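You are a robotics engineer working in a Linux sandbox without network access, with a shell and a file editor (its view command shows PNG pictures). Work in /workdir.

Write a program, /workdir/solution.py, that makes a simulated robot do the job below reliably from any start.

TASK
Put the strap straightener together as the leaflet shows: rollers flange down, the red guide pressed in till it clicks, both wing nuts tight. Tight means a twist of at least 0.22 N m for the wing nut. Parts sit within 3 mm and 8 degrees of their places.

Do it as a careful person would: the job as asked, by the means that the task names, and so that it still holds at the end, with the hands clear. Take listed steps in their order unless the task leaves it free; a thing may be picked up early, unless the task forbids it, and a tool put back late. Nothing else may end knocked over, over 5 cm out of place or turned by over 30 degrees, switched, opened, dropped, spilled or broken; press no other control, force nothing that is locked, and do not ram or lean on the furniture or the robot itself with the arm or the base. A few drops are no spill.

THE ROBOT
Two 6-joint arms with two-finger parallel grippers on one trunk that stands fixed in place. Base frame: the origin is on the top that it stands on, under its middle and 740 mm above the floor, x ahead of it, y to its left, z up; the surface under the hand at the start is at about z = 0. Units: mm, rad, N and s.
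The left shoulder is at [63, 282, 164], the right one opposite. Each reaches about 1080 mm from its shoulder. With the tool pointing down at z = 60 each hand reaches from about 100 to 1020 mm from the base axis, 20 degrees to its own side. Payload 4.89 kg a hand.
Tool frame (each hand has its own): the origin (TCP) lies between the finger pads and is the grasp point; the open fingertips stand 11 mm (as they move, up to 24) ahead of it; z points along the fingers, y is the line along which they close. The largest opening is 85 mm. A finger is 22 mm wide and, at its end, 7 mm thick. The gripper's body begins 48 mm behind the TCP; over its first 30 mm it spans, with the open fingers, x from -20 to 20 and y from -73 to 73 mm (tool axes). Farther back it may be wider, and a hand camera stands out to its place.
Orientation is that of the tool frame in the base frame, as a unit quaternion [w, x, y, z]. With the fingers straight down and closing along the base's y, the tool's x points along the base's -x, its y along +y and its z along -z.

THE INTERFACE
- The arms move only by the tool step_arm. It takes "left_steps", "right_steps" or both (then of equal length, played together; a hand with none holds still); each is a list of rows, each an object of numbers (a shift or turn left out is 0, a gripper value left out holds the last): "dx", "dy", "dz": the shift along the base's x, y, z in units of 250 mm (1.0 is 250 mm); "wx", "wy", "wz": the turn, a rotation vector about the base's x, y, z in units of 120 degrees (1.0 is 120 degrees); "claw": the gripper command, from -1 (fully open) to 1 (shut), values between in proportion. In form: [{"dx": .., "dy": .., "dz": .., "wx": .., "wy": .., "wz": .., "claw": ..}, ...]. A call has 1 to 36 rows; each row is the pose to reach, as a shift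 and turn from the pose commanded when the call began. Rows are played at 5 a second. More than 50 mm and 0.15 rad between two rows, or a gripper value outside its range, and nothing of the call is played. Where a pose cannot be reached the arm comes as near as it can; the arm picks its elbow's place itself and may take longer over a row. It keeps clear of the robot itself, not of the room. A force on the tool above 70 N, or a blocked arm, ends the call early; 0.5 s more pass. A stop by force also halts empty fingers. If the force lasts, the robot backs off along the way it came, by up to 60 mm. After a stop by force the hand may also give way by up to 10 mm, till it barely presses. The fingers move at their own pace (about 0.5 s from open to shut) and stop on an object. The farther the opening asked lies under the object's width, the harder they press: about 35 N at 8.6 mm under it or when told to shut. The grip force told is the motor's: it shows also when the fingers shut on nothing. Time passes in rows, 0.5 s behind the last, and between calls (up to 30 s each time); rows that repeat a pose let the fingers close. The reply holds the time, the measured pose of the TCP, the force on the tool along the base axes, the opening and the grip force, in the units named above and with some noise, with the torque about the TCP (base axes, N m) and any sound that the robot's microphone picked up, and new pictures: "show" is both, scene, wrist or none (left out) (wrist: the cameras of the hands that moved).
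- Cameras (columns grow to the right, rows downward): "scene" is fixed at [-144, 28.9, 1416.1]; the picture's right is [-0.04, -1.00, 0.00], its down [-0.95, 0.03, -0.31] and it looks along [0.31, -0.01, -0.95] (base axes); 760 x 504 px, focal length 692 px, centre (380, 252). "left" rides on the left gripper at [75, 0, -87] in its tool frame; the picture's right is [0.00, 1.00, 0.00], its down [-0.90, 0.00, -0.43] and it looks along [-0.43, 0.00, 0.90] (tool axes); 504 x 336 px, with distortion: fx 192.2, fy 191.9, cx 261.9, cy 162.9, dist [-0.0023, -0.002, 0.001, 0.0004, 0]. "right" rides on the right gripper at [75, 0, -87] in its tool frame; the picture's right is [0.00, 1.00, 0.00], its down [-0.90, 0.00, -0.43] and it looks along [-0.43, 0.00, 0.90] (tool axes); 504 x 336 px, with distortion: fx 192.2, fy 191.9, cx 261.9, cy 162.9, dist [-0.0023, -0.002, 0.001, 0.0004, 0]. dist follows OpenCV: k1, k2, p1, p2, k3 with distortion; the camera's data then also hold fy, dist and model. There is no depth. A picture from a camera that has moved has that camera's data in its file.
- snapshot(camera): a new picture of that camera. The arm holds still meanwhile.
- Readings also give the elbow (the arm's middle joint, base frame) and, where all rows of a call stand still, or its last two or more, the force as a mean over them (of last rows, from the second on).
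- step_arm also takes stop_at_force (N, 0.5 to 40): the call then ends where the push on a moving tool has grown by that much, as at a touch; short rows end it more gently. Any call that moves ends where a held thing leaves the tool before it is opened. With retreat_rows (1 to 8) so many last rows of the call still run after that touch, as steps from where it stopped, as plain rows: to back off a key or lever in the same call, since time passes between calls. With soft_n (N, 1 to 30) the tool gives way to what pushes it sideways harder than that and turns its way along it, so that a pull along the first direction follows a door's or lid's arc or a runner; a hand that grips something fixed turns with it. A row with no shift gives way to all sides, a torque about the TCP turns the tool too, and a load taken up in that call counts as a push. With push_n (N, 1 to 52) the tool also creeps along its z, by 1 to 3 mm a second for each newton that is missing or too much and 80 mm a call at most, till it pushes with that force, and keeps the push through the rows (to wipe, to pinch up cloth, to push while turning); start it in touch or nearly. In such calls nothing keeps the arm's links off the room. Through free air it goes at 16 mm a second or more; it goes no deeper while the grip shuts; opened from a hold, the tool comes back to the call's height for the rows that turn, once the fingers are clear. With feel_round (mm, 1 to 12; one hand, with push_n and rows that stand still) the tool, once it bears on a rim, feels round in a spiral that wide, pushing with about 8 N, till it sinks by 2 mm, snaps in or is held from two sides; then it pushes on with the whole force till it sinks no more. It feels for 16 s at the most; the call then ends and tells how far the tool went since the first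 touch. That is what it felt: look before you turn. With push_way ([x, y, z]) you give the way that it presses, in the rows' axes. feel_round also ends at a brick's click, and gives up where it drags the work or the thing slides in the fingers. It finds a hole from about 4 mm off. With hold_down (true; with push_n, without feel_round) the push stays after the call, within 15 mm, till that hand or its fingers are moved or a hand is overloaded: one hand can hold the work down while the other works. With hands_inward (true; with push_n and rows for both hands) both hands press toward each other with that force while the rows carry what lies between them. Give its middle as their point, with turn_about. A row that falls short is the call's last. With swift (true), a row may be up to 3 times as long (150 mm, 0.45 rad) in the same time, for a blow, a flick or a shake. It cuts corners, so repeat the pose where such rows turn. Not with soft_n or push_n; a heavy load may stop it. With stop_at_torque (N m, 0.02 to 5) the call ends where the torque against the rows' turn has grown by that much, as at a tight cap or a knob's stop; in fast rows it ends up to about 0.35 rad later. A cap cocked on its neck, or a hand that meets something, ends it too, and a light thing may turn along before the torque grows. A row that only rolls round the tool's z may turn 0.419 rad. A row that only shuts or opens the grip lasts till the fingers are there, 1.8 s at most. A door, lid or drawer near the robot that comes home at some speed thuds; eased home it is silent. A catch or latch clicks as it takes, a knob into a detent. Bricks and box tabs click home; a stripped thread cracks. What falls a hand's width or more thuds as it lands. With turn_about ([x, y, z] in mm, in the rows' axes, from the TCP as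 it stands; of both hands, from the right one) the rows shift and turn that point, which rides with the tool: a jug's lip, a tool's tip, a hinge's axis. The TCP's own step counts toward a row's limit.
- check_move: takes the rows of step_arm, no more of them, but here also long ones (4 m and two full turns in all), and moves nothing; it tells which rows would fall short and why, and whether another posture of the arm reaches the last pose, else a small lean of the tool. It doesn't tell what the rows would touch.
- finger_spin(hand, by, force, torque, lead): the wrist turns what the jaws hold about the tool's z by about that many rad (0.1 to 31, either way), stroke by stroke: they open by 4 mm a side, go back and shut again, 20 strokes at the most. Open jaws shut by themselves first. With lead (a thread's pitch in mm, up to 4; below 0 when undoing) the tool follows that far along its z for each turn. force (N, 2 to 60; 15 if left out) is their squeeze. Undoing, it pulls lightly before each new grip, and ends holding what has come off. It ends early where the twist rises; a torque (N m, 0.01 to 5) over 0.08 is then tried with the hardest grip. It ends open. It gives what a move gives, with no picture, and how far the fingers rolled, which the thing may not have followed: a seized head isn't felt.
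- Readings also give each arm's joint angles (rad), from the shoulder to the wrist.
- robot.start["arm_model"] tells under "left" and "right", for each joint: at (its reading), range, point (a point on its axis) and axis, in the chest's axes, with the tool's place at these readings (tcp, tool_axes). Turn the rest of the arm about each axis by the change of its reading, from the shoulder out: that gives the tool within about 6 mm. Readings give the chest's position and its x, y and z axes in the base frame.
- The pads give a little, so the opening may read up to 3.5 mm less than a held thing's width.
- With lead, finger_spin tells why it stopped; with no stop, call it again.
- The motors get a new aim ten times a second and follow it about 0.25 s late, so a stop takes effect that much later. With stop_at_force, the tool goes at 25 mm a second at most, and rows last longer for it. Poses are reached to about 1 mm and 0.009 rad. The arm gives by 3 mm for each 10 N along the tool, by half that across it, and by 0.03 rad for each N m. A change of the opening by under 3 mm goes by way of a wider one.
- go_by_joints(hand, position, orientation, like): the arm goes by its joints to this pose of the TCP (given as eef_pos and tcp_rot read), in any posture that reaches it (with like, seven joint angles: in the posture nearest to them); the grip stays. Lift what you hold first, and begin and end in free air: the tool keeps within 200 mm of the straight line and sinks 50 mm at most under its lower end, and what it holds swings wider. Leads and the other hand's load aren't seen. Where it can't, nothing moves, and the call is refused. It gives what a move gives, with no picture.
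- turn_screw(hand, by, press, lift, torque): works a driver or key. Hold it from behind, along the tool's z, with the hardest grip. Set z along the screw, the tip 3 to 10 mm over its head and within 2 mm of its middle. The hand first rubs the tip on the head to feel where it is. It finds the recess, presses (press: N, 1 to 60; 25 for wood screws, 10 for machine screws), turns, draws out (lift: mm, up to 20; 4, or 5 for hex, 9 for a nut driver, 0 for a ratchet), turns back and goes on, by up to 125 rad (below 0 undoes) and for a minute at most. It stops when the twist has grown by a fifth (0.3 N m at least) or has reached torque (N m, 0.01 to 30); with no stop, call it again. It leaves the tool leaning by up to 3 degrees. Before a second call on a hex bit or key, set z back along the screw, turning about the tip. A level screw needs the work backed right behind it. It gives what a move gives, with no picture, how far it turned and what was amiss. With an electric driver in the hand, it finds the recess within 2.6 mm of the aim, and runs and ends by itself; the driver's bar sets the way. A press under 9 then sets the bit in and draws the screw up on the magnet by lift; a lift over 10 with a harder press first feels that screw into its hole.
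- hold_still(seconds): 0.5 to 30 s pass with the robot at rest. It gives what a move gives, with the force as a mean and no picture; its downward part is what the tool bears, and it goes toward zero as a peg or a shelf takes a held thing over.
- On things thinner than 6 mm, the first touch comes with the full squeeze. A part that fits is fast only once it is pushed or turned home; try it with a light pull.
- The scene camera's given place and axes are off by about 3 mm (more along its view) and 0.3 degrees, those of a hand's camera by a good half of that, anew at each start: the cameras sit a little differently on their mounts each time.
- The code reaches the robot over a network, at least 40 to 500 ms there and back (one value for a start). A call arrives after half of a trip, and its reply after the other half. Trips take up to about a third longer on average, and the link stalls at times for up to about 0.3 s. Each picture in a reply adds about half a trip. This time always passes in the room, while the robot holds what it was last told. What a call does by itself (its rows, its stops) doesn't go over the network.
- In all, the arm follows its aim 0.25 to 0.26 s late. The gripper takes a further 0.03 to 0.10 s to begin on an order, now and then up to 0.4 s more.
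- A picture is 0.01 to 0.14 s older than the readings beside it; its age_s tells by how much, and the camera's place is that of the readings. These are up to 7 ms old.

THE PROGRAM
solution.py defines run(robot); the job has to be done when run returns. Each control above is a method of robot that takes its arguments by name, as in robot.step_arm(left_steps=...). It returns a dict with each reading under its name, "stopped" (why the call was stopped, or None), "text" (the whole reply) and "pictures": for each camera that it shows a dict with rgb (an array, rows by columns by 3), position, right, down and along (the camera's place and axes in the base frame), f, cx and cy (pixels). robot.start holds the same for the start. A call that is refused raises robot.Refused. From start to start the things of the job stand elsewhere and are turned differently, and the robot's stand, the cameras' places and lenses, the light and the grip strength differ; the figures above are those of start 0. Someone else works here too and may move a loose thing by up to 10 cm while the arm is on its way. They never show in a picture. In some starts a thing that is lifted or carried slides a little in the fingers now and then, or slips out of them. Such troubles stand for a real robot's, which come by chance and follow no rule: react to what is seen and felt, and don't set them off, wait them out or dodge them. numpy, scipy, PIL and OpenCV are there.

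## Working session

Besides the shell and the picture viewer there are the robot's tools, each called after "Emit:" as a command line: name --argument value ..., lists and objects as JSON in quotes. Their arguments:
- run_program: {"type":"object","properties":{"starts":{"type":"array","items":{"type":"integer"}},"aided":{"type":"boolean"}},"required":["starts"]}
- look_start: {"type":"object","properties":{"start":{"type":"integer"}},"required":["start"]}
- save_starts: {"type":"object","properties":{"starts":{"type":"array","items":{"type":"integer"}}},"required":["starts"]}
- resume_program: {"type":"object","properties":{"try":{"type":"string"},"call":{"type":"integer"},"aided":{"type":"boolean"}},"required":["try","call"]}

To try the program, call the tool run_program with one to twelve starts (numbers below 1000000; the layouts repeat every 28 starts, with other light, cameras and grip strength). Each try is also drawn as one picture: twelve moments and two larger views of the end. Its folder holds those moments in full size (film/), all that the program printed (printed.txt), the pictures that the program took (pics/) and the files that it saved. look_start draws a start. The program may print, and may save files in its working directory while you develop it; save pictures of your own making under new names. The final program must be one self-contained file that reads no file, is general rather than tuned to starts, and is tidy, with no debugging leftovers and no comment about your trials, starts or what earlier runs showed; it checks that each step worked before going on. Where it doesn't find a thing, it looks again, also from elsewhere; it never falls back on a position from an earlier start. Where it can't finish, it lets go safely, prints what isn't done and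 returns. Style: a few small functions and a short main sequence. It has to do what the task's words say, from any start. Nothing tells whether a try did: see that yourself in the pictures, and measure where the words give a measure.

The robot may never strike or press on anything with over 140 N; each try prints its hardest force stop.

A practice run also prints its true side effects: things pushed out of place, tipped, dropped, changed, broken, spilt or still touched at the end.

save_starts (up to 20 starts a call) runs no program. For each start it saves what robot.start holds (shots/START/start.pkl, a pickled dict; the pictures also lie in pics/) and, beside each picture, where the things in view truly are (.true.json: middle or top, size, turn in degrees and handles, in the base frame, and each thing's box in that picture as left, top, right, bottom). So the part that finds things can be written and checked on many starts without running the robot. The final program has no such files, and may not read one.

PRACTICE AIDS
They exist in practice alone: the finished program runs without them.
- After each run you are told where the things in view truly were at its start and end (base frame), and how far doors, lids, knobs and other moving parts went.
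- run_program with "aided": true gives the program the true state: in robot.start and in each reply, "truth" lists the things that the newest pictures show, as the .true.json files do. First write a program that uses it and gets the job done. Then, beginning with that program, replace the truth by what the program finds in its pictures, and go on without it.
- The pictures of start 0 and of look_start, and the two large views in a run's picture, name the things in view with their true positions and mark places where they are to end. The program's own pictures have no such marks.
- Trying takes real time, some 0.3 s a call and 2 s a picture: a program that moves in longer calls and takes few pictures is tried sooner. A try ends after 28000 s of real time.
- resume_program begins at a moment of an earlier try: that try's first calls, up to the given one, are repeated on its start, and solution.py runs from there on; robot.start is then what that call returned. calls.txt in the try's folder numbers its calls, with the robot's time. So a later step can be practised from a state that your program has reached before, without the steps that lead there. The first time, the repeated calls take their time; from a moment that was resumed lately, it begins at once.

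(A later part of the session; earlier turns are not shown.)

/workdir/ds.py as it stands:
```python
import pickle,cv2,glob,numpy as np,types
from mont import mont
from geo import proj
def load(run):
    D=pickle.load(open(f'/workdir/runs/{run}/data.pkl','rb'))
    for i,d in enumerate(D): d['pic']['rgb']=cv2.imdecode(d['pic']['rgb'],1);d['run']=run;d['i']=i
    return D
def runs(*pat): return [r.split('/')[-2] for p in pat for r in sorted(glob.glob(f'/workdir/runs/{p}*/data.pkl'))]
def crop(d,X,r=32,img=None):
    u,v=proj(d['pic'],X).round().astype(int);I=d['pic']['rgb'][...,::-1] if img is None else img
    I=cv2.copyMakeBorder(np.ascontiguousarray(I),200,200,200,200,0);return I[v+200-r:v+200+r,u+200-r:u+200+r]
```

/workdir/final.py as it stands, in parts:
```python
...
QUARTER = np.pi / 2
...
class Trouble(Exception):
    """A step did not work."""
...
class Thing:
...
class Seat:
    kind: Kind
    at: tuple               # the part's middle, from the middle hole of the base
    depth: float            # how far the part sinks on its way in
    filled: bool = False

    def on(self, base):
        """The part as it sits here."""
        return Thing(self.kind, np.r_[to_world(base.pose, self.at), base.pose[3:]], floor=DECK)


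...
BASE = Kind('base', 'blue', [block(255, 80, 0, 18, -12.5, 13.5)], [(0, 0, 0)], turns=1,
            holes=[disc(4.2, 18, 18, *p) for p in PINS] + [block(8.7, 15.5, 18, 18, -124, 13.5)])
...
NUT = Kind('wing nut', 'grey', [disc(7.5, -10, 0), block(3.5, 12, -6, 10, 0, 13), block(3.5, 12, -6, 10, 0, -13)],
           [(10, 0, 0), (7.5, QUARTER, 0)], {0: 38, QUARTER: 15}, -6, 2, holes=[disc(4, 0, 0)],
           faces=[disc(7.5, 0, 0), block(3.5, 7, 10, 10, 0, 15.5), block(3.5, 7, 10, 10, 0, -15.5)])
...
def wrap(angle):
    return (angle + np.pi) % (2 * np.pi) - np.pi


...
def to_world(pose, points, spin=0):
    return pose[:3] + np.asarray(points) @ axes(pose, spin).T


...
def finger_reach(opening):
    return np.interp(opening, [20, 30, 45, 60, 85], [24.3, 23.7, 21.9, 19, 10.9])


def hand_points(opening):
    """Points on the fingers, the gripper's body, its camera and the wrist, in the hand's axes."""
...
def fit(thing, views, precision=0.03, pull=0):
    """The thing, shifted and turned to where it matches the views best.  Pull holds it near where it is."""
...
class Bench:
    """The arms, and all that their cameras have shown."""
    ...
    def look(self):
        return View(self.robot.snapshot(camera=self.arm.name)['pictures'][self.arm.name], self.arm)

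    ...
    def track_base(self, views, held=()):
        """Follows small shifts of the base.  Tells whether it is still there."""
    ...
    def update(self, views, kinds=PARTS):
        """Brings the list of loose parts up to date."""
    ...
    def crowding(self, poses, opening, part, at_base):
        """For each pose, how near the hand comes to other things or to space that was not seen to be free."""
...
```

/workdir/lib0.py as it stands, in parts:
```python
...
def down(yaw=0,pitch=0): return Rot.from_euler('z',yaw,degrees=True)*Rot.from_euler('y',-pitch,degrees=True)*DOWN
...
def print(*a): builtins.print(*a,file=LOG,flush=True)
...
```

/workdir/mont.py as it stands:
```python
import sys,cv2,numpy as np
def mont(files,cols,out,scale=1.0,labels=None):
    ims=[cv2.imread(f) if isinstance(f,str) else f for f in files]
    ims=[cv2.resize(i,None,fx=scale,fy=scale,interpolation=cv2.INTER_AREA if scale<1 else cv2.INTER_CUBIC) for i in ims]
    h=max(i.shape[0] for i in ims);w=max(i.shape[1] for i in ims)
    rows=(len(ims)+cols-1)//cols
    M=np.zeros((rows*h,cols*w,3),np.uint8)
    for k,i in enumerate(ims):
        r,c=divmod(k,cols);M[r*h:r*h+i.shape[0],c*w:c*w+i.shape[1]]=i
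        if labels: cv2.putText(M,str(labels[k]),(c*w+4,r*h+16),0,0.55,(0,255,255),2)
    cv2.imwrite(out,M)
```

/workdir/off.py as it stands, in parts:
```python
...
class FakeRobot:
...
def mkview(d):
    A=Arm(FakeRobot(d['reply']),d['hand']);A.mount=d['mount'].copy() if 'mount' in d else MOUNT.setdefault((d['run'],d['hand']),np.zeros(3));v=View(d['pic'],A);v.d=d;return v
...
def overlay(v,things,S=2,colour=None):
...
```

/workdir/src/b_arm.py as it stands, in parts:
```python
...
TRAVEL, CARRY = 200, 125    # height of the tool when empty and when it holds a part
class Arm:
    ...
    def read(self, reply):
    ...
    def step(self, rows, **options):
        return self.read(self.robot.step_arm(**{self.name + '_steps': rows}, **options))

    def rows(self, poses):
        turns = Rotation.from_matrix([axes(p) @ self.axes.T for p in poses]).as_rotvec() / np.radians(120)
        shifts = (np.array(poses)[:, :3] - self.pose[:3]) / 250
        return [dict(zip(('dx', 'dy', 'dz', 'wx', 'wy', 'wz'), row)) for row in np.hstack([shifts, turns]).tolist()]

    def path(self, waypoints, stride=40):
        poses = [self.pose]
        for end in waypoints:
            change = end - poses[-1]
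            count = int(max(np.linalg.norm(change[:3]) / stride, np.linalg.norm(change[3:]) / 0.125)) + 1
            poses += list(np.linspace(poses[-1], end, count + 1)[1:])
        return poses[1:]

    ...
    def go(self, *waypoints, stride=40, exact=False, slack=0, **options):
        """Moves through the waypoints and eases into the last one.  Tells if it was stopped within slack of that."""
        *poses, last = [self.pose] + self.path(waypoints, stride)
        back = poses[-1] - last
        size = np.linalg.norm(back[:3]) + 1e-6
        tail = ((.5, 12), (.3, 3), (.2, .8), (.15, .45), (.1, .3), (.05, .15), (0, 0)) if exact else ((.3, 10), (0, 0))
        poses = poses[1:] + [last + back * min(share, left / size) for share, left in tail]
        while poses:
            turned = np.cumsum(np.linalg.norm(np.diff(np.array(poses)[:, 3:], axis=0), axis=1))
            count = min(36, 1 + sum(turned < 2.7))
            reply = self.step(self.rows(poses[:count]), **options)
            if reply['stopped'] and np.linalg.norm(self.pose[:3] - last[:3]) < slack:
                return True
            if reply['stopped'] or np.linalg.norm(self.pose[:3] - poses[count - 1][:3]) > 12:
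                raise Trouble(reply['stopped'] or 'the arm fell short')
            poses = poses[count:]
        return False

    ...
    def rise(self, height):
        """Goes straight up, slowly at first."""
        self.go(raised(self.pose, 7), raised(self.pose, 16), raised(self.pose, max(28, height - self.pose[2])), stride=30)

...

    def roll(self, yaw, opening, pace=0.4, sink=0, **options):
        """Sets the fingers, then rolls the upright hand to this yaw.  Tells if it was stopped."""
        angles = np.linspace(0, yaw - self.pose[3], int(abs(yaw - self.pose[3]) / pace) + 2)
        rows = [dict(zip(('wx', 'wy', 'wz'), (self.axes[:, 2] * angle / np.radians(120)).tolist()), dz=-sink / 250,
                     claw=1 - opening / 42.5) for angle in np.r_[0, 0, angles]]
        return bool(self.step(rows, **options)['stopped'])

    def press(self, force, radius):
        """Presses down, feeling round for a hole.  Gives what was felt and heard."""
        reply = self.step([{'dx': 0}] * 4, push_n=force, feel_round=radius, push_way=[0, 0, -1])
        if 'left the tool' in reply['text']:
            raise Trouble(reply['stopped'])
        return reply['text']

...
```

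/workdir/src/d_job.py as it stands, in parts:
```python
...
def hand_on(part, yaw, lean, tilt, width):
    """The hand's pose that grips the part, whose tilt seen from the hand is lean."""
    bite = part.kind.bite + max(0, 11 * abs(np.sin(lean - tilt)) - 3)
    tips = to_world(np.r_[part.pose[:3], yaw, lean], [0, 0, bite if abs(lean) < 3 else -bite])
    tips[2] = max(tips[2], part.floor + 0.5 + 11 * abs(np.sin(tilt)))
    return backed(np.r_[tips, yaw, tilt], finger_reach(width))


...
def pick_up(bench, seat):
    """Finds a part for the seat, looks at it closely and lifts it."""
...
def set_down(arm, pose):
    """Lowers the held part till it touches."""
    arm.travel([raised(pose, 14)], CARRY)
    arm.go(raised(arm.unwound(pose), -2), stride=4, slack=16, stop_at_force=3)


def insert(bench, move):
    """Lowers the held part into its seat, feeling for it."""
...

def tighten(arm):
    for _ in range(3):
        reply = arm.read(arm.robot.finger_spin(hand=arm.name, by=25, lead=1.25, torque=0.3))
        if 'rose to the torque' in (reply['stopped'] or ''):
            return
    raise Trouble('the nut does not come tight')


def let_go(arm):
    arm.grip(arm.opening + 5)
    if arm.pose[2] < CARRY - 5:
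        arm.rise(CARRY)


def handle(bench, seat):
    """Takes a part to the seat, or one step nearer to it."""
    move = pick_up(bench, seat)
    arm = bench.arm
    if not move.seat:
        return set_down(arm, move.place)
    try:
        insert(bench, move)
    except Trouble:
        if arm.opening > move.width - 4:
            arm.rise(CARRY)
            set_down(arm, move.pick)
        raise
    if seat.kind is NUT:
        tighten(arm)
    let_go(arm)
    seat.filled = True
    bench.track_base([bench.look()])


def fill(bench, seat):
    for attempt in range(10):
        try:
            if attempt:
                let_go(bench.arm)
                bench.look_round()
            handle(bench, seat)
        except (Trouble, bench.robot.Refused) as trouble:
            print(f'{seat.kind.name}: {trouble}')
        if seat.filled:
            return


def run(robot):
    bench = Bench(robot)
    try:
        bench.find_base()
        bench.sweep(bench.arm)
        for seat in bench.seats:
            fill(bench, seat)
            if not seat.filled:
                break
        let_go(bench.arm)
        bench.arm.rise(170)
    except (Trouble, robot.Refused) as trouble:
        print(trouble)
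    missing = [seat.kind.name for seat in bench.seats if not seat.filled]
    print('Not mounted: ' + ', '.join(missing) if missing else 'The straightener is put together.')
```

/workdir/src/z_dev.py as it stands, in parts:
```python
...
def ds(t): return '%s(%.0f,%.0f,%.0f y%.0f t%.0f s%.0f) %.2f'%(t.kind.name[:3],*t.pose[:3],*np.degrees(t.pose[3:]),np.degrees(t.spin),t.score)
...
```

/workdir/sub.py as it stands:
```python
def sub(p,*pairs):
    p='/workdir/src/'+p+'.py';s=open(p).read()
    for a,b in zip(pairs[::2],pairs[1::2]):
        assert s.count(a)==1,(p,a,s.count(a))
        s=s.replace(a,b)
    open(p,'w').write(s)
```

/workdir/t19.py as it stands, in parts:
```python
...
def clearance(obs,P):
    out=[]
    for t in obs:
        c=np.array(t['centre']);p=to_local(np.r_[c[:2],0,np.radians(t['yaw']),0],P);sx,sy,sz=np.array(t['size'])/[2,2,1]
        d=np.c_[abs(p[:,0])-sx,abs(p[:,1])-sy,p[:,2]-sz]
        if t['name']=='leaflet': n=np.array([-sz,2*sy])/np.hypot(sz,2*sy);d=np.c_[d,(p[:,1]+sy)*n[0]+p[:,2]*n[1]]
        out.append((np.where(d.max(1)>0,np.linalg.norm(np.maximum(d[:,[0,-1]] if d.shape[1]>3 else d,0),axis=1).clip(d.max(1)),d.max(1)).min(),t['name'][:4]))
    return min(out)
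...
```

Emit:
run_program --starts '[7,13,4]' --aided true

```text
start 7: the program ran to its end; ended at 545 s after 364 calls; force stops 0; side effects: none; picture: runs/023_start7/film.png
truly, at the start (base frame, mm): straightener base middle [273.0, 17.0, 30.0], turned -89.0 degrees; roller middle [431.0, 277.0, 11.0], turned 128.0 degrees; roller middle [112.0, -77.0, 11.0], turned 41.0 degrees; roller middle [139.0, 82.0, 11.0], turned 97.0 degrees; roller middle [387.0, -167.0, 11.0], turned 88.0 degrees; roller middle [359.0, 234.0, 11.0], turned 53.0 degrees; brass spacer middle [83.0, -14.0, 11.0], turned -166.0 degrees; cover plate middle [371.0, 22.0, 17.0], turned -92.0 degrees; wing nut middle [448.0, -42.0, 10.0], turned 34.0 degrees; wing nut middle [234.0, -247.0, 10.0], turned 127.0 degrees; strap guide middle [298.0, -179.0, 17.0], turned 157.0 degrees; leaflet middle [606.0, -18.0, 133.0], turned -84.0 degrees; woven hamper middle [600.0, 450.0, 90.0], turned -85.0 degrees; plate rest middle [370.0, 22.0, 7.0], turned -92.0 degrees; axle holder middle [193.0, 246.0, 10.0], turned -79.0 degrees
truly, at the end (base frame, mm): straightener base middle [273.0, 17.0, 30.0], turned -89.0 degrees; roller middle [431.0, 277.0, 11.0], turned 128.0 degrees; roller middle [112.0, -77.0, 11.0], turned 41.0 degrees; roller middle [139.0, 82.0, 11.0], turned 97.0 degrees; roller middle [387.0, -167.0, 11.0], turned 88.0 degrees; roller middle [359.0, 234.0, 11.0], turned 53.0 degrees; cover plate middle [276.0, 4.0, 43.0], turned -89.0 degrees; wing nut middle [290.0, 93.0, 56.0], turned 44.0 degrees; wing nut middle [294.0, -83.0, 56.0], turned -149.0 degrees; strap guide middle [298.0, -179.0, 17.0], turned 157.0 degrees; plate rest middle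 [370.0, 22.0, 7.0], turned -92.0 degrees; brass pin middle [285.0, -365.0, 23.0], turned -90.0 degrees; leaflet middle [606.0, -18.0, 133.0], turned -84.0 degrees; brass pin middle [235.0, -365.0, 23.0], turned -90.0 degrees; handle holder middle [260.0, -390.0, 12.0], turned -90.0 degrees; basket handle middle [260.0, -415.0, 65.0], turned -90.0 degrees
The straightener is put together.

start 13: the program ran to its end; ended at 988 s after 577 calls; force stops 0; side effects: none; picture: runs/023_start13/film.png
truly, at the start (base frame, mm): straightener base middle [263.0, -65.0, 30.0], turned -86.0 degrees; axle middle [246.0, 284.0, 28.0], turned -78.0 degrees; roller middle [136.0, 36.0, 11.0], turned 70.0 degrees; axle middle [252.0, 255.0, 28.0], turned -78.0 degrees; roller middle [165.0, -93.0, 11.0], turned 16.0 degrees; axle middle [258.0, 225.0, 28.0], turned -78.0 degrees; roller middle [25.0, 182.0, 11.0], turned -51.0 degrees; axle middle [265.0, 196.0, 28.0], turned -78.0 degrees; roller middle [94.0, -266.0, 11.0], turned -39.0 degrees; axle middle [271.0, 167.0, 28.0], turned -78.0 degrees; roller middle [345.0, 204.0, 11.0], turned 167.0 degrees; brass spacer middle [393.0, -133.0, 11.0], turned -27.0 degrees; brass spacer middle [408.0, -175.0, 11.0], turned -137.0 degrees; cover plate middle [371.0, 36.0, 17.0], turned -88.0 degrees; wing nut middle [447.0, 52.0, 10.0], turned -42.0 degrees; wing nut middle [292.0, -271.0, 10.0], turned -104.0 degrees
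truly, at the end (base frame, mm): straightener base middle [261.0, -66.0, 30.0], turned -86.0 degrees; axle middle [246.0, 284.0, 28.0], turned -78.0 degrees; roller middle [136.0, 36.0, 11.0], turned 70.0 degrees; axle middle [252.0, 255.0, 28.0], turned -78.0 degrees; roller middle [165.0, -93.0, 11.0], turned 16.0 degrees; axle middle [258.0, 225.0, 28.0], turned -78.0 degrees; roller middle [25.0, 182.0, 11.0], turned -51.0 degrees; axle middle [265.0, 196.0, 28.0], turned -78.0 degrees; roller middle [94.0, -266.0, 11.0], turned -39.0 degrees; axle middle [271.0, 167.0, 28.0], turned -78.0 degrees; roller middle [345.0, 204.0, 11.0], turned 167.0 degrees; brass spacer middle [286.0, -165.0, 29.0], turned 167.0 degrees; cover plate middle [264.0, -79.0, 43.0], turned -87.0 degrees; wing nut middle [286.0, -165.0, 56.0], turned 9.0 degrees; wing nut middle [275.0, 10.0, 56.0], turned -57.0 degrees; strap guide middle [249.0, -316.0, 17.0], turned -169.0 degrees
spacer: stopped in row 1 (left hand): the held thing left the tool; the commanded pose is now the measured one
spacer: out of reach
spacer: out of reach
wing nut: the part is not where it was seen
The straightener is put together.

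start 4: the program ran to its end; ended at 908 s after 607 calls; force stops 0; side effects: none; picture: runs/023_start4/film.png
truly, at the start (base frame, mm): straightener base middle [264.0, -20.0, 30.0], turned -96.0 degrees; axle middle [110.0, 243.0, 28.0], turned -82.0 degrees; roller middle [172.0, -79.0, 11.0], turned 2.0 degrees; axle middle [114.0, 214.0, 28.0], turned -82.0 degrees; axle middle [119.0, 184.0, 28.0], turned -82.0 degrees; roller middle [250.0, 150.0, 11.0], turned 174.0 degrees; axle middle [123.0, 154.0, 28.0], turned -82.0 degrees; roller middle [344.0, -231.0, 11.0], turned 78.0 degrees; axle middle [128.0, 125.0, 28.0], turned -82.0 degrees; roller middle [443.0, 203.0, 11.0], turned 74.0 degrees; brass spacer middle [366.0, -299.0, 11.0], turned -36.0 degrees; cover plate middle [390.0, -50.0, 17.0], turned -79.0 degrees; wing nut middle [362.0, 121.0, 10.0], turned 85.0 degrees; strap guide middle [404.0, -270.0, 17.0], turned -13.0 degrees; woven hamper middle [600.0, 400.0, 90.0], turned -85.0 degrees; leaflet middle [595.0, -37.0, 133.0], turned -90.0 degrees
truly, at the end (base frame, mm): straightener base middle [262.0, -20.0, 30.0], turned -96.0 degrees; roller middle [172.0, -79.0, 11.0], turned 2.0 degrees; roller middle [83.0, -5.0, 11.0], turned -63.0 degrees; axle middle [119.0, 184.0, 28.0], turned -82.0 degrees; roller middle [250.0, 150.0, 11.0], turned 174.0 degrees; axle middle [123.0, 154.0, 28.0], turned -82.0 degrees; roller middle [344.0, -231.0, 11.0], turned 78.0 degrees; axle middle [128.0, 125.0, 28.0], turned -82.0 degrees; roller middle [443.0, 203.0, 11.0], turned 74.0 degrees; brass spacer middle [271.0, -122.0, 29.0], turned -24.0 degrees; cover plate middle [263.0, -33.0, 43.0], turned -96.0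 degrees; wing nut middle [98.0, -144.0, 10.0], turned 128.0 degrees; wing nut middle [288.0, 53.0, 56.0], turned 148.0 degrees; strap guide middle [404.0, -270.0, 17.0], turned -13.0 degrees; plate rest middle [389.0, -50.0, 7.0], turned -79.0 degrees; brass pin middle [285.0, -415.0, 23.0], turned -90.0 degrees
wing nut: out of reach
wing nut: out of reach
wing nut: out of reach
wing nut: out of reach
wing nut: out of reach
wing nut: out of reach
wing nut: out of reach
wing nut: out of reach
wing nut: out of reach
wing nut: out of reach
wing nut: out of reach
Not mounted: wing nut
```

```bash
cd /workdir; ./sm 023; for s in 7 13 4; do grep -E "NUT (start|turn0|turn8|turn1[0-9]|  still|open)" runs/023_start$s/log.txt | sed "s/'stra', //; s/'wing', //; s/\.0,/,/g; s/\.0\]/]/g" | cut -c1-175 | head -$((s==7?32:14)); echo; done
```

```text
== runs/023_start13 69 pics,  987.8 END cpu 47
  35.1 CALIB left 0.87 [ 0.8  0.5 -1.1] [249.5, -78.1, 0.0, -86.0, 0.0]
 165.5 ! insert/travel/go stopped in row 1 (left hand): the held thing left the tool
 203.9 PLAN spa(394,-152,8 y116 t90 s0) 0.69 right RELAY [401.9, -168.9, 25.5, -63.8, -45.0] [350.0, -227.2, 30.0, 270.0, 45.0] w 16 crowd 43 checks 16
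 225.9 CALIB right 0.82 [-1.6  1.5 -0. ] [249.3, -79.3, 0.0, -86.0, 0.0]
 228.8 ! pick_up/approach/travel out of reach
 245.2 PLAN spa(393,-153,8 y118 t90 s0) 0.70 right RELAY [403.1, -170.9, 23.1, -61.7, -56.2] [350.0, -230.8, 31.3, 270.0, 33.8] w 16 crowd 42 checks 12
 259.6 PLAN spa(392,-151,8 y-63 t90 s0) 0.66 right RELAY [383.0, -132.7, 23.1, 117.2, -56.2] [350.0, -230.8, 31.3, 270.0, 33.8] w 16 crowd 12 checks 3
 282.1 ! set_down/travel out of reach
 298.0 PLAN spa(384,-143,8 y118 t90 s0) 0.71 right RELAY [392.8, -160.0, 25.5, -61.8, -45.0] [380.0, -173.4, 30.0, 90.0, 45.0] w 16 crowd 30 checks 13
 314.0 PLAN spa(382,-142,8 y120 t90 s0) 0.70 right RELAY [392.5, -159.7, 23.1, -60.2, -56.2] [350.0, -230.8, 31.3, 270.0, 33.8] w 16 crowd 33 checks 5
 681.9 PLAN win(445,50,10 y229 t0 s0) 0.63 right RELAY [435.0, 59.1, 27.3, -40.6, 33.8] [373.2, -138.2, 27.3, 60.0, 33.8] w 15 crowd 50 checks 6
 693.6 ! pick_up/refind the part is not where it was seen
== runs/023_start4 89 pics,  907.8 END cpu 47
  34.6 CALIB left 0.91 [ 1.5 -2.4 -3. ] [249.3, -31.1, 0.0, -96.1, 0.0]
 217.0 ! insert/travel out of reach
 475.5 ! insert/travel out of reach
 523.2 ! insert/travel out of reach
 569.2 ! insert/travel out of reach
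 616.4 ! insert/travel out of reach
 663.9 ! insert/travel out of reach
 709.8 ! insert/travel out of reach
 756.9 ! insert/travel out of reach
 803.7 ! insert/travel out of reach
 850.1 ! insert/travel out of reach
 895.8 ! insert/travel out of reach
== runs/023_start7 33 pics,  544.8 END cpu 22
  30.2 CALIB left 0.86 [-1.3  0.4 -2. ] [260.0, 3.6, 0.0, -88.8, 0.0]
 226.8 NUT start [0.01, 0.03, -0.02, -0.03] [289.9  93.5  80.3] yaw 96.6 w 15.3 F [0.4, 0.8, 0.1] T -0.03 [([273, 17, 30], -89.0), ([290, 93, 63], 97.0)]
 229.9 NUT turn0 [290.1  92.9  79.8] yaw -83.2 w 15.3 F [0, -0.3, -0.8] T 0.03 [([273, 17, 30], -89.0), ([290, 93, 63], -83.0)]
 282.6 NUT turn8 [289.7  93.2  74.3] yaw -83.7 w 15.1 F [1.3, -3.1, -0.5] T 0.06 [([273, 17, 30], -89.0), ([290, 93, 58], -82.0)]
 295.2 NUT turn10 [289.7  93.   73.8] yaw -83.7 w 15.2 F [2.5, -3.5, 0.1] T 0.05 []
 305.5 NUT turn11 [289.7  92.8  73.2] yaw -83.5 w 15.2 F [0.3, -0.6, 0.1] T 0.04 [([273, 17, 30], -89.0), ([290, 93, 56], 98.0)]
 313.1 NUT turn12 [290.   93.7  72.6] yaw 49.4 w 16.0 F [0.1, -0.1, 0.1] T -0.12 [([273, 17, 30], -89.0), ([290, 93, 56], 74.0)]
 317.7 NUT   still [-0.09, 0, -0.08, -0.03] [290.   93.7  72.6] yaw 49.5 w 16.0 F [0.4, -0.3, -0.5] T -0.03 [([273, 17, 30], -89.0), ([290, 93, 56], 74.0)]
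 324.3 NUT   still [0.16, 0.15, 0.17, 0.18] [290.   93.7  72.6] yaw 44.3 w 16.0 F [-2.8, -1.6, 0.8] T 0.18 [([273, 17, 30], -89.0), ([290, 93, 56], 73.0)]
 330.9 NUT   still [0.33, 0.23, 0.33, 0.25] [289.9  93.6  72.6] yaw 38.5 w 16.0 F [0.5, 0.2, 1] T 0.25 [([273, 17, 30], -89.0), ([290, 93, 56], 68.0)]
 337.4 NUT   still [0.38, 0.34, 0.23, 0.23] [289.9  93.5  72.5] yaw 33.1 w 16.1 F [0.3, -1.7, 0.3] T 0.23 [([273, 17, 30], -89.0), ([290, 93, 56], 63.0)]
 344.0 NUT   still [0.41, 0.41, 0.39, 0.32] [290.   93.5  72.5] yaw 27.3 w 16.2 F [-2.1, -2.6, 0.1] T 0.32 [([273, 17, 30], -89.0), ([290, 93, 56], 57.0)]
 350.5 NUT   still [0.58, 0.51, 0.45, 0.37] [289.9  93.5  72.5] yaw 21.9 w 16.1 F [-0.3, -1.1, 0.2] T 0.37 [([273, 17, 30], -89.0), ([290, 93, 56], 52.0)]
 357.2 NUT   still [0.64, 0.55, 0.51, 0.53] [290.   93.7  72.6] yaw 16.3 w 16.8 F [2.2, -3.8, -0.6] T 0.53 [([273, 17, 30], -89.0), ([290, 93, 56], 48.0)]
 363.7 NUT   still [0.65, 0.53, 0.6, 0.6] [290.3  93.8  72.6] yaw 10.9 w 18.1 F [1.5, -0.1, 0.3] T 0.6 [([273, 17, 30], -89.0), ([290, 93, 56], 44.0)]
 369.8 NUT open [0.03, -0.04, -0.02, -0.01] [290.3  93.8  72.5] yaw 9.4 w 19.4 F [-0.4, 0.7, -0.1] T -0.01 [([273, 17, 30], -89.0), ([290, 93, 56], 44.0)]
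 404.2 NUT start [-0.03, 0, -0.03, -0.04] [294.8 -82.2  81.6] yaw 80.6 w 15.1 F [-0.2, -0.1, 0] T -0.04 [([273, 17, 30], -89.0), ([295, -83, 63], -99.0)]
 407.4 NUT turn0 [294.7 -83.   80.9] yaw -99.7 w 15.1 F [-2.4, -3.2, 0.4] T 0.05 [([273, 17, 30], -89.0), ([295, -83, 63], 81.0)]
 458.2 NUT turn8 [294.7 -82.4  75.8] yaw -99.6 w 15.0 F [-0.6, -5.2, -0.5] T 0.07 [([273, 17, 30], -89.0), ([295, -83, 58], 82.0)]
 471.7 NUT turn10 [294.6 -82.9  74.6] yaw -99.7 w 15.2 F [-2.5, -0.9, 0.8] T 0.04 []
 482.0 NUT turn11 [295.  -82.3  73.7] yaw -99.8 w 15.2 F [-2.8, -0.9, 0.1] T 0.09 [([273, 17, 30], -89.0), ([294, -83, 56], -98.0)]
 489.4 NUT turn12 [295.4 -81.7  73.7] yaw 33.3 w 16.3 F [0.7, 0.5, 1.3] T -0.17 [([273, 17, 30], -89.0), ([294, -83, 56], -122.0)]
 494.1 NUT   still [-0.06, -0.04, -0.06, -0.04] [295.3 -81.7  73.7] yaw 33.4 w 16.3 F [0, -0.3, 1] T -0.04 [([273, 17, 30], -89.0), ([294, -83, 56], -122.0)]
 500.7 NUT   still [0.18, 0.13, 0.15, 0.08] [295.2 -81.9  73.7] yaw 28.1 w 16.3 F [-1.1, 0.8, 0] T 0.08 [([273, 17, 30], -89.0), ([294, -83, 56], -123.0)]
 507.2 NUT   still [0.31, 0.27, 0.19, 0.17] [295.2 -82.   73.7] yaw 22.4 w 16.3 F [0, -1.4, -0.4] T 0.17 [([273, 17, 30], -89.0), ([294, -83, 56], -128.0)]
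 513.8 NUT   still [0.31, 0.37, 0.26, 0.33] [295.2 -82.   73.7] yaw 16.6 w 16.1 F [-3.8, -0.2, 1.4] T 0.33 [([273, 17, 30], -89.0), ([294, -83, 56], -134.0)]
 520.3 NUT   still [0.44, 0.39, 0.39, 0.3] [295.1 -82.1  73.6] yaw 11.3 w 16.2 F [0.1, 0.2, -0.6] T 0.3 [([273, 17, 30], -89.0), ([294, -83, 56], -139.0)]
 526.9 NUT   still [0.53, 0.51, 0.41, 0.46] [295.2 -81.9  73.5] yaw 5.5 w 16.5 F [-3, -2.4, -0.8] T 0.46 [([273, 17, 30], -89.0), ([294, -83, 56], -144.0)]
 533.4 NUT   still [0.58, 0.57, 0.54, 0.52] [295.3 -82.   73.4] yaw -0.1 w 17.1 F [-3.3, -1.8, 1.5] T 0.52 [([273, 17, 30], -89.0), ([294, -83, 56], -149.0)]
 539.2 NUT open [0.02, -0.02, 0.03, 0] [296.1 -81.4  73.3] yaw -1.1 w 20.5 F [-0.1, -0.5, 0.4] T 0.0 [([273, 17, 30], -89.0), ([294, -83, 56], -149.0)]

 509.0 NUT start [0.01, -0.01, 0.02, 0.05] [276.8  11.1  82.2] yaw 179.3 w 15.4 F [0.1, -0.1, 0.4] T 0.05 [([261, -65, 30], -86.0), ([275, 11, 63], -1.0)]
 512.8 NUT turn0 [274.   11.4  81.6] yaw -0.5 w 15.4 F [-8.7, 1.8, 1.9] T 0.04 [([261, -65, 30], -86.0), ([275, 11, 63], 180.0)]
 570.8 NUT turn8 [275.9  11.   76.6] yaw -1.4 w 14.8 F [-3.5, 0.3, 0.6] T 0.06 [([261, -65, 30], -86.0), ([275, 11, 58], -180.0)]
 585.3 NUT turn10 [276.6  10.9  75.5] yaw -1.0 w 15.3 F [-3.5, 1.1, 0.3] T 0.03 []
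 595.8 NUT turn11 [276.5  10.9  75.4] yaw -0.6 w 15.3 F [-0.4, -0.2, -1.1] T 0.03 [([261, -65, 30], -86.0), ([275, 11, 56], 1.0)]
 604.5 NUT turn12 [276.9  10.6  74.7] yaw 132.2 w 16.1 F [-0.5, -0.2, -0.2] T -0.2 [([261, -65, 30], -86.0), ([275, 11, 56], -20.0)]
 610.9 NUT   still [-0.03, -0.04, -0.04, -0.03] [276.9  10.6  74.7] yaw 132.4 w 16.1 F [-0.2, 0.7, 0.2] T -0.03 [([261, -65, 30], -86.0), ([275, 11, 56], -20.0)]
 619.3 NUT   still [0.14, 0.1, 0.11, 0.08] [276.9  10.5  74.7] yaw 127.4 w 16.1 F [-3.4, -0.4, 1.2] T 0.08 [([261, -65, 30], -86.0), ([275, 11, 56], -24.0)]
 627.8 NUT   still [0.16, 0.24, 0.12, 0.08] [277.   10.6  74.7] yaw 121.5 w 16.1 F [-3.7, -1.2, 1.6] T 0.08 [([261, -65, 30], -86.0), ([275, 11, 56], -30.0)]
 636.3 NUT   still [0.35, 0.21, 0.26, 0.2] [277.   10.5  74.7] yaw 116.0 w 16.1 F [-4.4, -0.1, 0.8] T 0.2 [([261, -65, 30], -86.0), ([275, 11, 56], -35.0)]
 644.8 NUT   still [0.32, 0.34, 0.23, 0.22] [276.9  10.4  74.7] yaw 110.4 w 16.2 F [0.3, -0.1, 0.5] T 0.22 [([261, -65, 30], -86.0), ([275, 11, 56], -41.0)]
 653.4 NUT   still [0.64, 0.48, 0.3, 0.39] [276.7  10.5  74.7] yaw 104.8 w 16.1 F [0.8, -3.7, 1] T 0.39 [([261, -65, 30], -86.0), ([275, 11, 56], -46.0)]
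 662.0 NUT   still [0.69, 0.61, 0.45, 0.4] [276.8  10.5  74.7] yaw 99.2 w 16.5 F [-1.5, -4.5, 0.9] T 0.4 [([261, -65, 30], -86.0), ([275, 11, 56], -52.0)]
 670.6 NUT   still [0.85, 0.75, 0.68, 0.66] [276.7  10.4  74.7] yaw 93.5 w 16.4 F [0, 1.1, -0.1] T 0.66 [([261, -65, 30], -86.0), ([275, 11, 56], -57.0)]

 282.8 NUT start [0, -0.01, 0.05, 0.03] [288.9  52.2  79.3] yaw 92.3 w 37.4 F [-0.6, -0.3, 0.1] T 0.03 [([262, -20, 30], -96.0), ([289, 53, 63], -178.0)]
 286.5 NUT turn0 [288.7  54.2  78.7] yaw -87.9 w 37.4 F [-1.2, 7.4, 3] T 0.04 [([262, -20, 30], -96.0), ([289, 53, 63], 2.0)]
 343.3 NUT turn8 [287.7  53.   75.2] yaw -177.9 w 15.2 F [-3, 4.9, -0.8] T 0.06 [([262, -20, 30], -96.0), ([288, 53, 58], 2.0)]
 357.7 NUT turn10 [288.   52.8  74.5] yaw -178.1 w 15.3 F [-4, 0.6, 1.3] T 0.07 []
 368.2 NUT turn11 [287.9  52.7  72.9] yaw -177.8 w 15.2 F [-3.1, 1.5, -0.2] T 0.09 [([262, -20, 30], -96.0), ([288, 53, 56], -177.0)]
 374.9 NUT turn12 [289.   52.5  73.4] yaw -16.6 w 15.3 F [0.4, 0.7, 0.4] T -0.13 [([262, -20, 30], -96.0), ([288, 53, 56], 165.0)]
 380.9 NUT   still [-0.1, 0.02, -0.04, 0.11] [288.8  52.6  73.5] yaw -16.2 w 15.3 F [0.3, 0.3, 0.9] T 0.11 [([262, -20, 30], -96.0), ([288, 53, 56], 165.0)]
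 389.2 NUT   still [0.13, 0.17, 0.13, 0.12] [288.5  52.7  73.5] yaw -21.7 w 15.7 F [3, 0.6, 0.5] T 0.12 [([262, -20, 30], -96.0), ([288, 53, 56], 162.0)]
 397.4 NUT   still [0.09, 0.14, 0.02, 0.14] [288.5  52.7  73.4] yaw -27.8 w 15.7 F [-0.7, 0.5, 0.8] T 0.14 [([262, -20, 30], -96.0), ([288, 53, 56], 159.0)]
 405.6 NUT   still [0.01, -0.02, 0.11, 0.11] [288.6  52.7  73.3] yaw -33.1 w 16.2 F [0.5, 0.7, 0.5] T 0.11 [([262, -20, 30], -96.0), ([288, 53, 56], 159.0)]
 414.8 NUT   still [0.12, -0.06, 0.09, -0.04] [288.4  52.8  73.4] yaw -39.0 w 16.2 F [0, -0.6, -4.2] T -0.04 [([262, -20, 30], -96.0), ([288, 53, 56], 159.0)]
 422.9 NUT   still [-0.06, 0.04, -0.04, 0.02] [288.6  52.6  73.6] yaw -44.9 w 16.2 F [-0.8, 0.3, 0.9] T 0.02 [([262, -20, 30], -96.0), ([288, 53, 56], 159.0)]
 431.2 NUT   still [0.24, 0.07, 0.07, 0.06] [288.7  52.7  73.6] yaw -50.5 w 15.7 F [-0.4, -1.4, -2.5] T 0.06 [([262, -20, 30], -96.0), ([288, 53, 56], 158.0)]
 439.4 NUT   still [0.15, 0.18, 0.18, 0.08] [288.6  52.7  73.6] yaw -55.9 w 15.7 F [0.6, 0.3, -1.9] T 0.08 [([262, -20, 30], -96.0), ([288, 53, 56], 153.0)]
```

```bash
cd /workdir && grep -B4 -m2 "TROUBLE insert/travel out" runs/023_start4/log.txt | grep -E "PLAN|PIC|TROUBLE" | cut -c1-170; awk '$1>140 && $1<345' runs/023_start13/log.txt | grep -vE "THINGS|TRACK|looks/look" | cut -c1-215
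cat > src/t_x.py <<'E'

def run(robot):
    A=Arm(robot,'left');A.go(np.array([300,100,200,-2.6,0.]));print(A.pose,A.bearing)
    for end in ([300,100,200,1.2,0.],[330,50,150,1.2,.6]):
        P=A.path([np.array(end)])[::-1][::2][::-1];rows=A.rows(P)
        print(robot.check_move(left_steps=rows)['text'][:250])
        W=np.array([[r['wx'],r['wy'],r['wz']] for r in rows])
        for i in range(1,len(W)):
            alt=W[i]*(1-3/np.linalg.norm(W[i]))
            if np.linalg.norm(alt-W[i-1])<np.linalg.norm(W[i]-W[i-1]): W[i]=alt
        for r,w in zip(rows,W): r.update(wx=w[0],wy=w[1],wz=w[2])
        try: print('UNWRAPPED',W[-1],robot.check_move(left_steps=rows)['text'][:250])
        except robot.Refused as e: print('refused',e)
E
./mk t_x
```

```text
 203.0 PLAN win(363,122,10 y-5 t0 s0) 0.81 left seat [362.9, 121.6, 28.3, -94.8, 0.0] [289.5, 52.8, 82.3, -5.9, 0.0] w 15 crowd 10 checks 3
 207.7 PIC 24 pick_up/look [365.1, 119.7, 56.1, -94.9, -0.2]
 217.0 TROUBLE insert/travel out of reach
 461.0 PLAN win(97,-135,10 y217 t0 s0) 0.81 left seat [97.4, -135.1, 26.7, -143.4, 0.0] [271.2, -121.5, 80.7, -95.6, 0.0] w 38 crowd 0 checks 3
 465.7 PIC 34 pick_up/look [97.5, -135.0, 53.5, -143.4, -0.0] ('wing nut', [0.4, -0.3, -43.5], 0)
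 475.5 TROUBLE insert/travel out of reach
 142.1 PIC 15 look [278.2, 11.4, 124.8, 19.2, -0.8]
 142.1 PLAN spa(408,-175,11 y-165 t0 s0) 0.65 left seat [408.5, -174.9, 32.3, -0.4, 0.0] [288.0, -163.5, 50.3, -11.1, 0.0] w 16 crowd 3 checks 4
 149.1 PIC 16 pick_up/refind/look [408.7, -175.3, 102.9, -0.3, -0.0]
 149.1 PLAN spa(408,-175,11 y-165 t0 s0) 0.73 left seat [407.7, -174.7, 32.3, -0.4, 0.0] [288.0, -163.5, 50.3, -11.1, 0.0] w 16 crowd 3 checks 3
 154.4 PIC 17 pick_up/look [406.7, -174.3, 59.3, -0.3, -0.0]
 154.4 FINE spa(407,-174,11 y-165 t0 s0) 0.74 [-0.27  0.4   0.  ]
 161.9 l pick_up/grip/step {} [406.6, -173.6, 32.7] w 16.7 F [0.2, -0.6, 2.4]  T [0.0, -0.04, 0.0]
 165.5 l insert/travel/go/step {} [406.9, -174.1, 125.3] w 0.1 F [-0.4, 0.2, 0.2] stopped in row 1 (left hand): the held thing left the tool;  T [0.02, 0.01, 0.0]
 165.5 TROUBLE insert/travel/go stopped in row 1 (left hand): the held thing left the tool; the commanded pose is now the measured one
 203.9 PLAN spa(394,-152,8 y116 t90 s0) 0.69 right RELAY [401.9, -168.9, 25.5, -63.8, -45.0] [350.0, -227.2, 30.0, 270.0, 45.0] w 16 crowd 43 checks 16
 225.9 CALIB right 0.82 [-1.6  1.5 -0. ] [249.3, -79.3, 0.0, -86.0, 0.0]
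 228.8 TROUBLE pick_up/approach/travel out of reach
 245.2 PLAN spa(393,-153,8 y118 t90 s0) 0.70 right RELAY [403.1, -170.9, 23.1, -61.7, -56.2] [350.0, -230.8, 31.3, 270.0, 33.8] w 16 crowd 42 checks 12
 259.6 PIC 30 pick_up/refind/look [431.2, -221.0, 61.8, -61.4, -56.7]
 259.6 PLAN spa(392,-151,8 y-63 t90 s0) 0.66 right RELAY [383.0, -132.7, 23.1, 117.2, -56.2] [350.0, -230.8, 31.3, 270.0, 33.8] w 16 crowd 12 checks 3
 272.3 PIC 31 pick_up/look [372.2, -113.4, 37.7, 117.1, -56.1]
 272.3 FINE spa(394,-154,8 y-63 t90 s0) 0.59 [ 1.55 -3.71 -0.01]
 280.0 r pick_up/grip/step {} [383.9, -136.3, 23.5] w 17.2 F [0.9, 0.6, -0.1]  T [-0.01, -0.04, -0.02]
 282.1 TROUBLE set_down/travel out of reach
 284.6 r let_go/grip/step {} [383.9, -136.3, 124.4] w 21.9 F [0.8, -0.2, 0.1]  heard: thud T [0.03, 0.01, -0.01]
 298.0 PLAN spa(384,-143,8 y118 t90 s0) 0.71 right RELAY [392.8, -160.0, 25.5, -61.8, -45.0] [380.0, -173.4, 30.0, 90.0, 45.0] w 16 crowd 30 checks 13
 314.0 PIC 36 pick_up/refind/look [416.3, -203.3, 76.0, -62.1, -45.3]
 314.0 PLAN spa(382,-142,8 y120 t90 s0) 0.70 right RELAY [392.5, -159.7, 23.1, -60.2, -56.2] [350.0, -230.8, 31.3, 270.0, 33.8] w 16 crowd 33 checks 5
 320.3 PIC 37 pick_up/look [403.6, -179.5, 37.3, -60.1, -56.1]
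 320.3 FINE spa(383,-141,8 y119 t90 s0) 0.71 [ 0.36  0.74 -0.02]
 327.8 r pick_up/grip/step {} [393.1, -159.5, 23.2] w 17.0 F [-0.3, 0.3, 0.5]  T [0.0, 0.02, 0.01]
 337.0 r set_down/go/step {'stop_at_force': 3} [350.2, -231.5, 30.7] w 17.0 F [-0.6, 0.3, -0.3] stopped in row 5 (right hand): the force on the tool changed by as much as was asked; the commanded pose now lies on th
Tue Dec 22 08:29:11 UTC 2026
```

Emit:
run_program --starts '[4]' --aided true

```text
start 4: the program ran to its end; ended at 7 s after 5 calls; force stops 0; side effects: none; picture: runs/024_start4/film.png
truly, at the start (base frame, mm): straightener base middle [264.0, -20.0, 30.0], turned -96.0 degrees; axle middle [110.0, 243.0, 28.0], turned -82.0 degrees; roller middle [172.0, -79.0, 11.0], turned 2.0 degrees; axle middle [114.0, 214.0, 28.0], turned -82.0 degrees; axle middle [119.0, 184.0, 28.0], turned -82.0 degrees; roller middle [250.0, 150.0, 11.0], turned 174.0 degrees; axle middle [123.0, 154.0, 28.0], turned -82.0 degrees; roller middle [344.0, -231.0, 11.0], turned 78.0 degrees; axle middle [128.0, 125.0, 28.0], turned -82.0 degrees; roller middle [443.0, 203.0, 11.0], turned 74.0 degrees; brass spacer middle [366.0, -299.0, 11.0], turned -36.0 degrees; cover plate middle [390.0, -50.0, 17.0], turned -79.0 degrees; wing nut middle [362.0, 121.0, 10.0], turned 85.0 degrees; strap guide middle [404.0, -270.0, 17.0], turned -13.0 degrees; woven hamper middle [600.0, 400.0, 90.0], turned -85.0 degrees; leaflet middle [595.0, -37.0, 133.0], turned -90.0 degrees
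truly, at the end (base frame, mm): straightener base middle [264.0, -20.0, 30.0], turned -96.0 degrees; axle middle [110.0, 243.0, 28.0], turned -82.0 degrees; roller middle [172.0, -79.0, 11.0], turned 2.0 degrees; axle middle [114.0, 214.0, 28.0], turned -82.0 degrees; axle middle [119.0, 184.0, 28.0], turned -82.0 degrees; roller middle [250.0, 150.0, 11.0], turned 174.0 degrees; axle middle [123.0, 154.0, 28.0], turned -82.0 degrees; roller middle [344.0, -231.0, 11.0], turned 78.0 degrees; axle middle [128.0, 125.0, 28.0], turned -82.0 degrees; roller middle [443.0, 203.0, 11.0], turned 74.0 degrees; brass spacer middle [366.0, -299.0, 11.0], turned -36.0 degrees; cover plate middle [390.0, -50.0, 17.0], turned -79.0 degrees; wing nut middle [362.0, 121.0, 10.0], turned 85.0 degrees; strap guide middle [404.0, -270.0, 17.0], turned -13.0 degrees; leaflet middle [595.0, -37.0, 133.0], turned -90.0 degrees; plate rest middle [389.0, -50.0, 7.0], turned -79.0 degrees
[ 3.00400000e+02  9.98000000e+01  1.99200000e+02 -2.60119526e+00
 -1.06737945e-03] -0.586
left hand would fall short: row 14, 15, 16 (row 14: joint 6 at its end (1 is at the shoulder); short by 1.0 mm and 1.92 rad; another posture of the arm reaches the last pose)
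UNWRAPPED [ 0.00216569 -0.00316559  1.81493332] every row is in reach
left hand would fall short: row 14, 15, 16 (row 14: joint 6 at its end (1 is at the shoulder); short by 2.0 mm and 1.676 rad; another posture of the arm reaches the last pose)
UNWRAPPED [-0.35881019 -0.43088567  1.71134687] every row is in reach
```

```bash
cd /workdir && python3 - <<'E'
from sub import sub
sub('b_arm','''.as_rotvec() / np.radians(120)
        shifts = (np.array(poses)[:, :3] - self.pose[:3]) / 250
        return [dict(zip(('dx', 'dy', 'dz', 'wx', 'wy', 'wz'), row)) for row in np.hstack([shifts, turns]).tolist()]''',
'''.as_rotvec()
        for before, turn in zip(turns, turns[1:]):
            if np.linalg.norm(turn - before) > np.pi:   # the turn goes on beyond half a circle
                turn *= 1 - 2 * np.pi / np.linalg.norm(turn)
        rows = np.hstack([(np.array(poses)[:, :3] - self.pose[:3]) / 250, turns / np.radians(120)])
        return [dict(zip(('dx', 'dy', 'dz', 'wx', 'wy', 'wz'), row)) for row in rows.tolist()]''',
'''        while poses:
            turned = np.cumsum(np.linalg.norm(np.diff(np.array(poses)[:, 3:], axis=0), axis=1))
            count = min(36, 1 + sum(turned < 2.7))
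            reply = self.step(self.rows(poses[:count]), **options)
''','''        for first in range(0, len(poses), 36):
            batch = poses[first:first + 36]
            reply = self.step(self.rows(batch), **options)
''',"poses[count - 1][:3]","batch[-1][:3]","            poses = poses[count:]\n","",
"def roll(self, yaw, opening, pace=0.4, sink=0, **options):","def roll(self, yaw, opening, pace, sink=0, **options):",
"    def press(self, force, radius):",'''    def twist(self):
        """The torque with which the hand is screwing something down."""
        return np.median([self.robot.hold_still(seconds=0.5)[self.name + '_torque'][2] for _ in range(3)])

    def press(self, force, radius):''')
s=open('src/d_job.py').read()
a=s.index("def tighten(");b=s.index("def let_go(")
s=s[:a]+'''def tighten(arm):
    """Screws the held nut down by half turns.  Tells whether it came tight.

    The fingers grip across the hub, so that their edges bear on the wings."""
    start, top = arm.pose[3], arm.pose[2] + finger_reach(15) - finger_reach(arm.opening)
    for stroke in range(18):
        if arm.roll(start - np.pi, 0, 0.4 if stroke < 10 else 0.15, stop_at_torque=0.25):
            for yaw in np.arange(arm.pose[3] - 0.1, start - np.pi - 0.3, -0.1):
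                arm.roll(yaw, 0, 0.05)
                if arm.twist() > 0.36 and arm.opening > 12:
                    return True
        if arm.opening < 12:
            raise Trouble('the nut has come off the stud')
        start -= QUARTER * (stroke == 0 and arm.opening > 25)
        arm.roll(start, 48, 0.4, sink=arm.pose[2] - top + min(0.6 * stroke + 1, 6.5))
    return False


'''+s[b:]
a=s.index("def handle(");b=s.index("def fill(")
s=s[:a]+'''def handle(bench, seat):
    """Takes a part to the seat, or one step nearer to it."""
    move = pick_up(bench, seat)
    arm = bench.arm
    try:
        if not move.seat:
            return set_down(arm, move.place)
        insert(bench, move)
    except Trouble:
        if arm.opening > move.width - 4:
            arm.rise(CARRY)
            set_down(arm, move.pick)
        raise
    seat.loose = seat.kind is NUT and not tighten(arm)
    seat.filled = True
    let_go(arm)
    bench.track_base([bench.look()])


'''+s[b:]
open('src/d_job.py','w').write(s)
sub('a_head',"    filled: bool = False\n","    filled: bool = False\n    loose: bool = False\n")
sub('d_job',"for seat in bench.seats if not seat.filled]\n    print('Not mounted: '","for seat in bench.seats if seat.loose or not seat.filled]\n    print('Not done: '")
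E
cat > t23.py <<'E'
from off import *
from t19 import clearance
import sys
def bench_at(r,n=None):
    D=ds.load(r);n=n or next(i for i,d in enumerate(D) if 'pick_up/refind' in d['tag']);m=D[n]['mount']
    S=[dict(d,mount=m) if d['hand']==D[n]['hand'] else d for d in D[:n] if 'looks' in d['tag'] and 'calibrate' not in d['tag']]
    b=Bench(FakeRobot(D[n]['reply']));b.base=Thing(BASE,D[n]['base']);b.overviews=[mkview(d) for d in S]
    for s,f in zip(b.seats,D[n]['filled']): s.filled=f
    b.update([v for v in b.overviews if v.arm.pose[2]<300][-5:])
    obs={t['name']+str(round(t['centre'][1],-2)):t for d in D for t in d['truth'] if t['name'] in('leaflet','woven hamper','shopping basket','basket handle')}
    return b,list(obs.values()),D
if __name__=='__main__':
    b,obs,D=bench_at('023_start13');print([(t['name'],t['centre']) for t in obs])
    t=min(b.things,key=lambda t:np.linalg.norm(t.pose[:2]-[446,52]))
    for spin,w in NUT.grips.items():
        for k in (0,1):
            p=hand_on(t,t.pose[3]-spin+k*np.pi,0,0,w);print(w,np.degrees(wrap(p[3])).round(),b.crowding([p],w+14,t,True).round(),b.crowding([p],w+14,t,False).round(),clearance(obs,to_world(p,hand_points(w+14))))
    i=next(i for i,d in enumerate(D) if abs(d['clock']-693.6)<.1);v=mkview(D[i]);f=fit(t,[v]);print(f.score,f.pose)
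    cv2.imwrite('v/a.png',np.hstack([overlay(v,[f],2),overlay(b.overviews[1],[],2)]))
E
python3 t23.py | cut -c1-250
```

```text
[]Traceback (most recent call last):
  File "/workdir/t23.py", line 17, in <module>
    p=hand_on(t,t.pose[3]-spin+k*np.pi,0,0,w);print(w,np.degrees(wrap(p[3])).round(),b.crowding([p],w+14,t,True).round(),b.crowding([p],w+14,t,False).round(),clearance(obs,to_world(p,hand_points(w+14))))
                                                                                                                                                              ~~~~~~~~~^^^^^^^^^^^^^^^^^^^^^^^^^^^^^^^^^^^
  File "/workdir/t19.py", line 11, in clearance
    return min(out)
ValueError: min() iterable argument is empty
```

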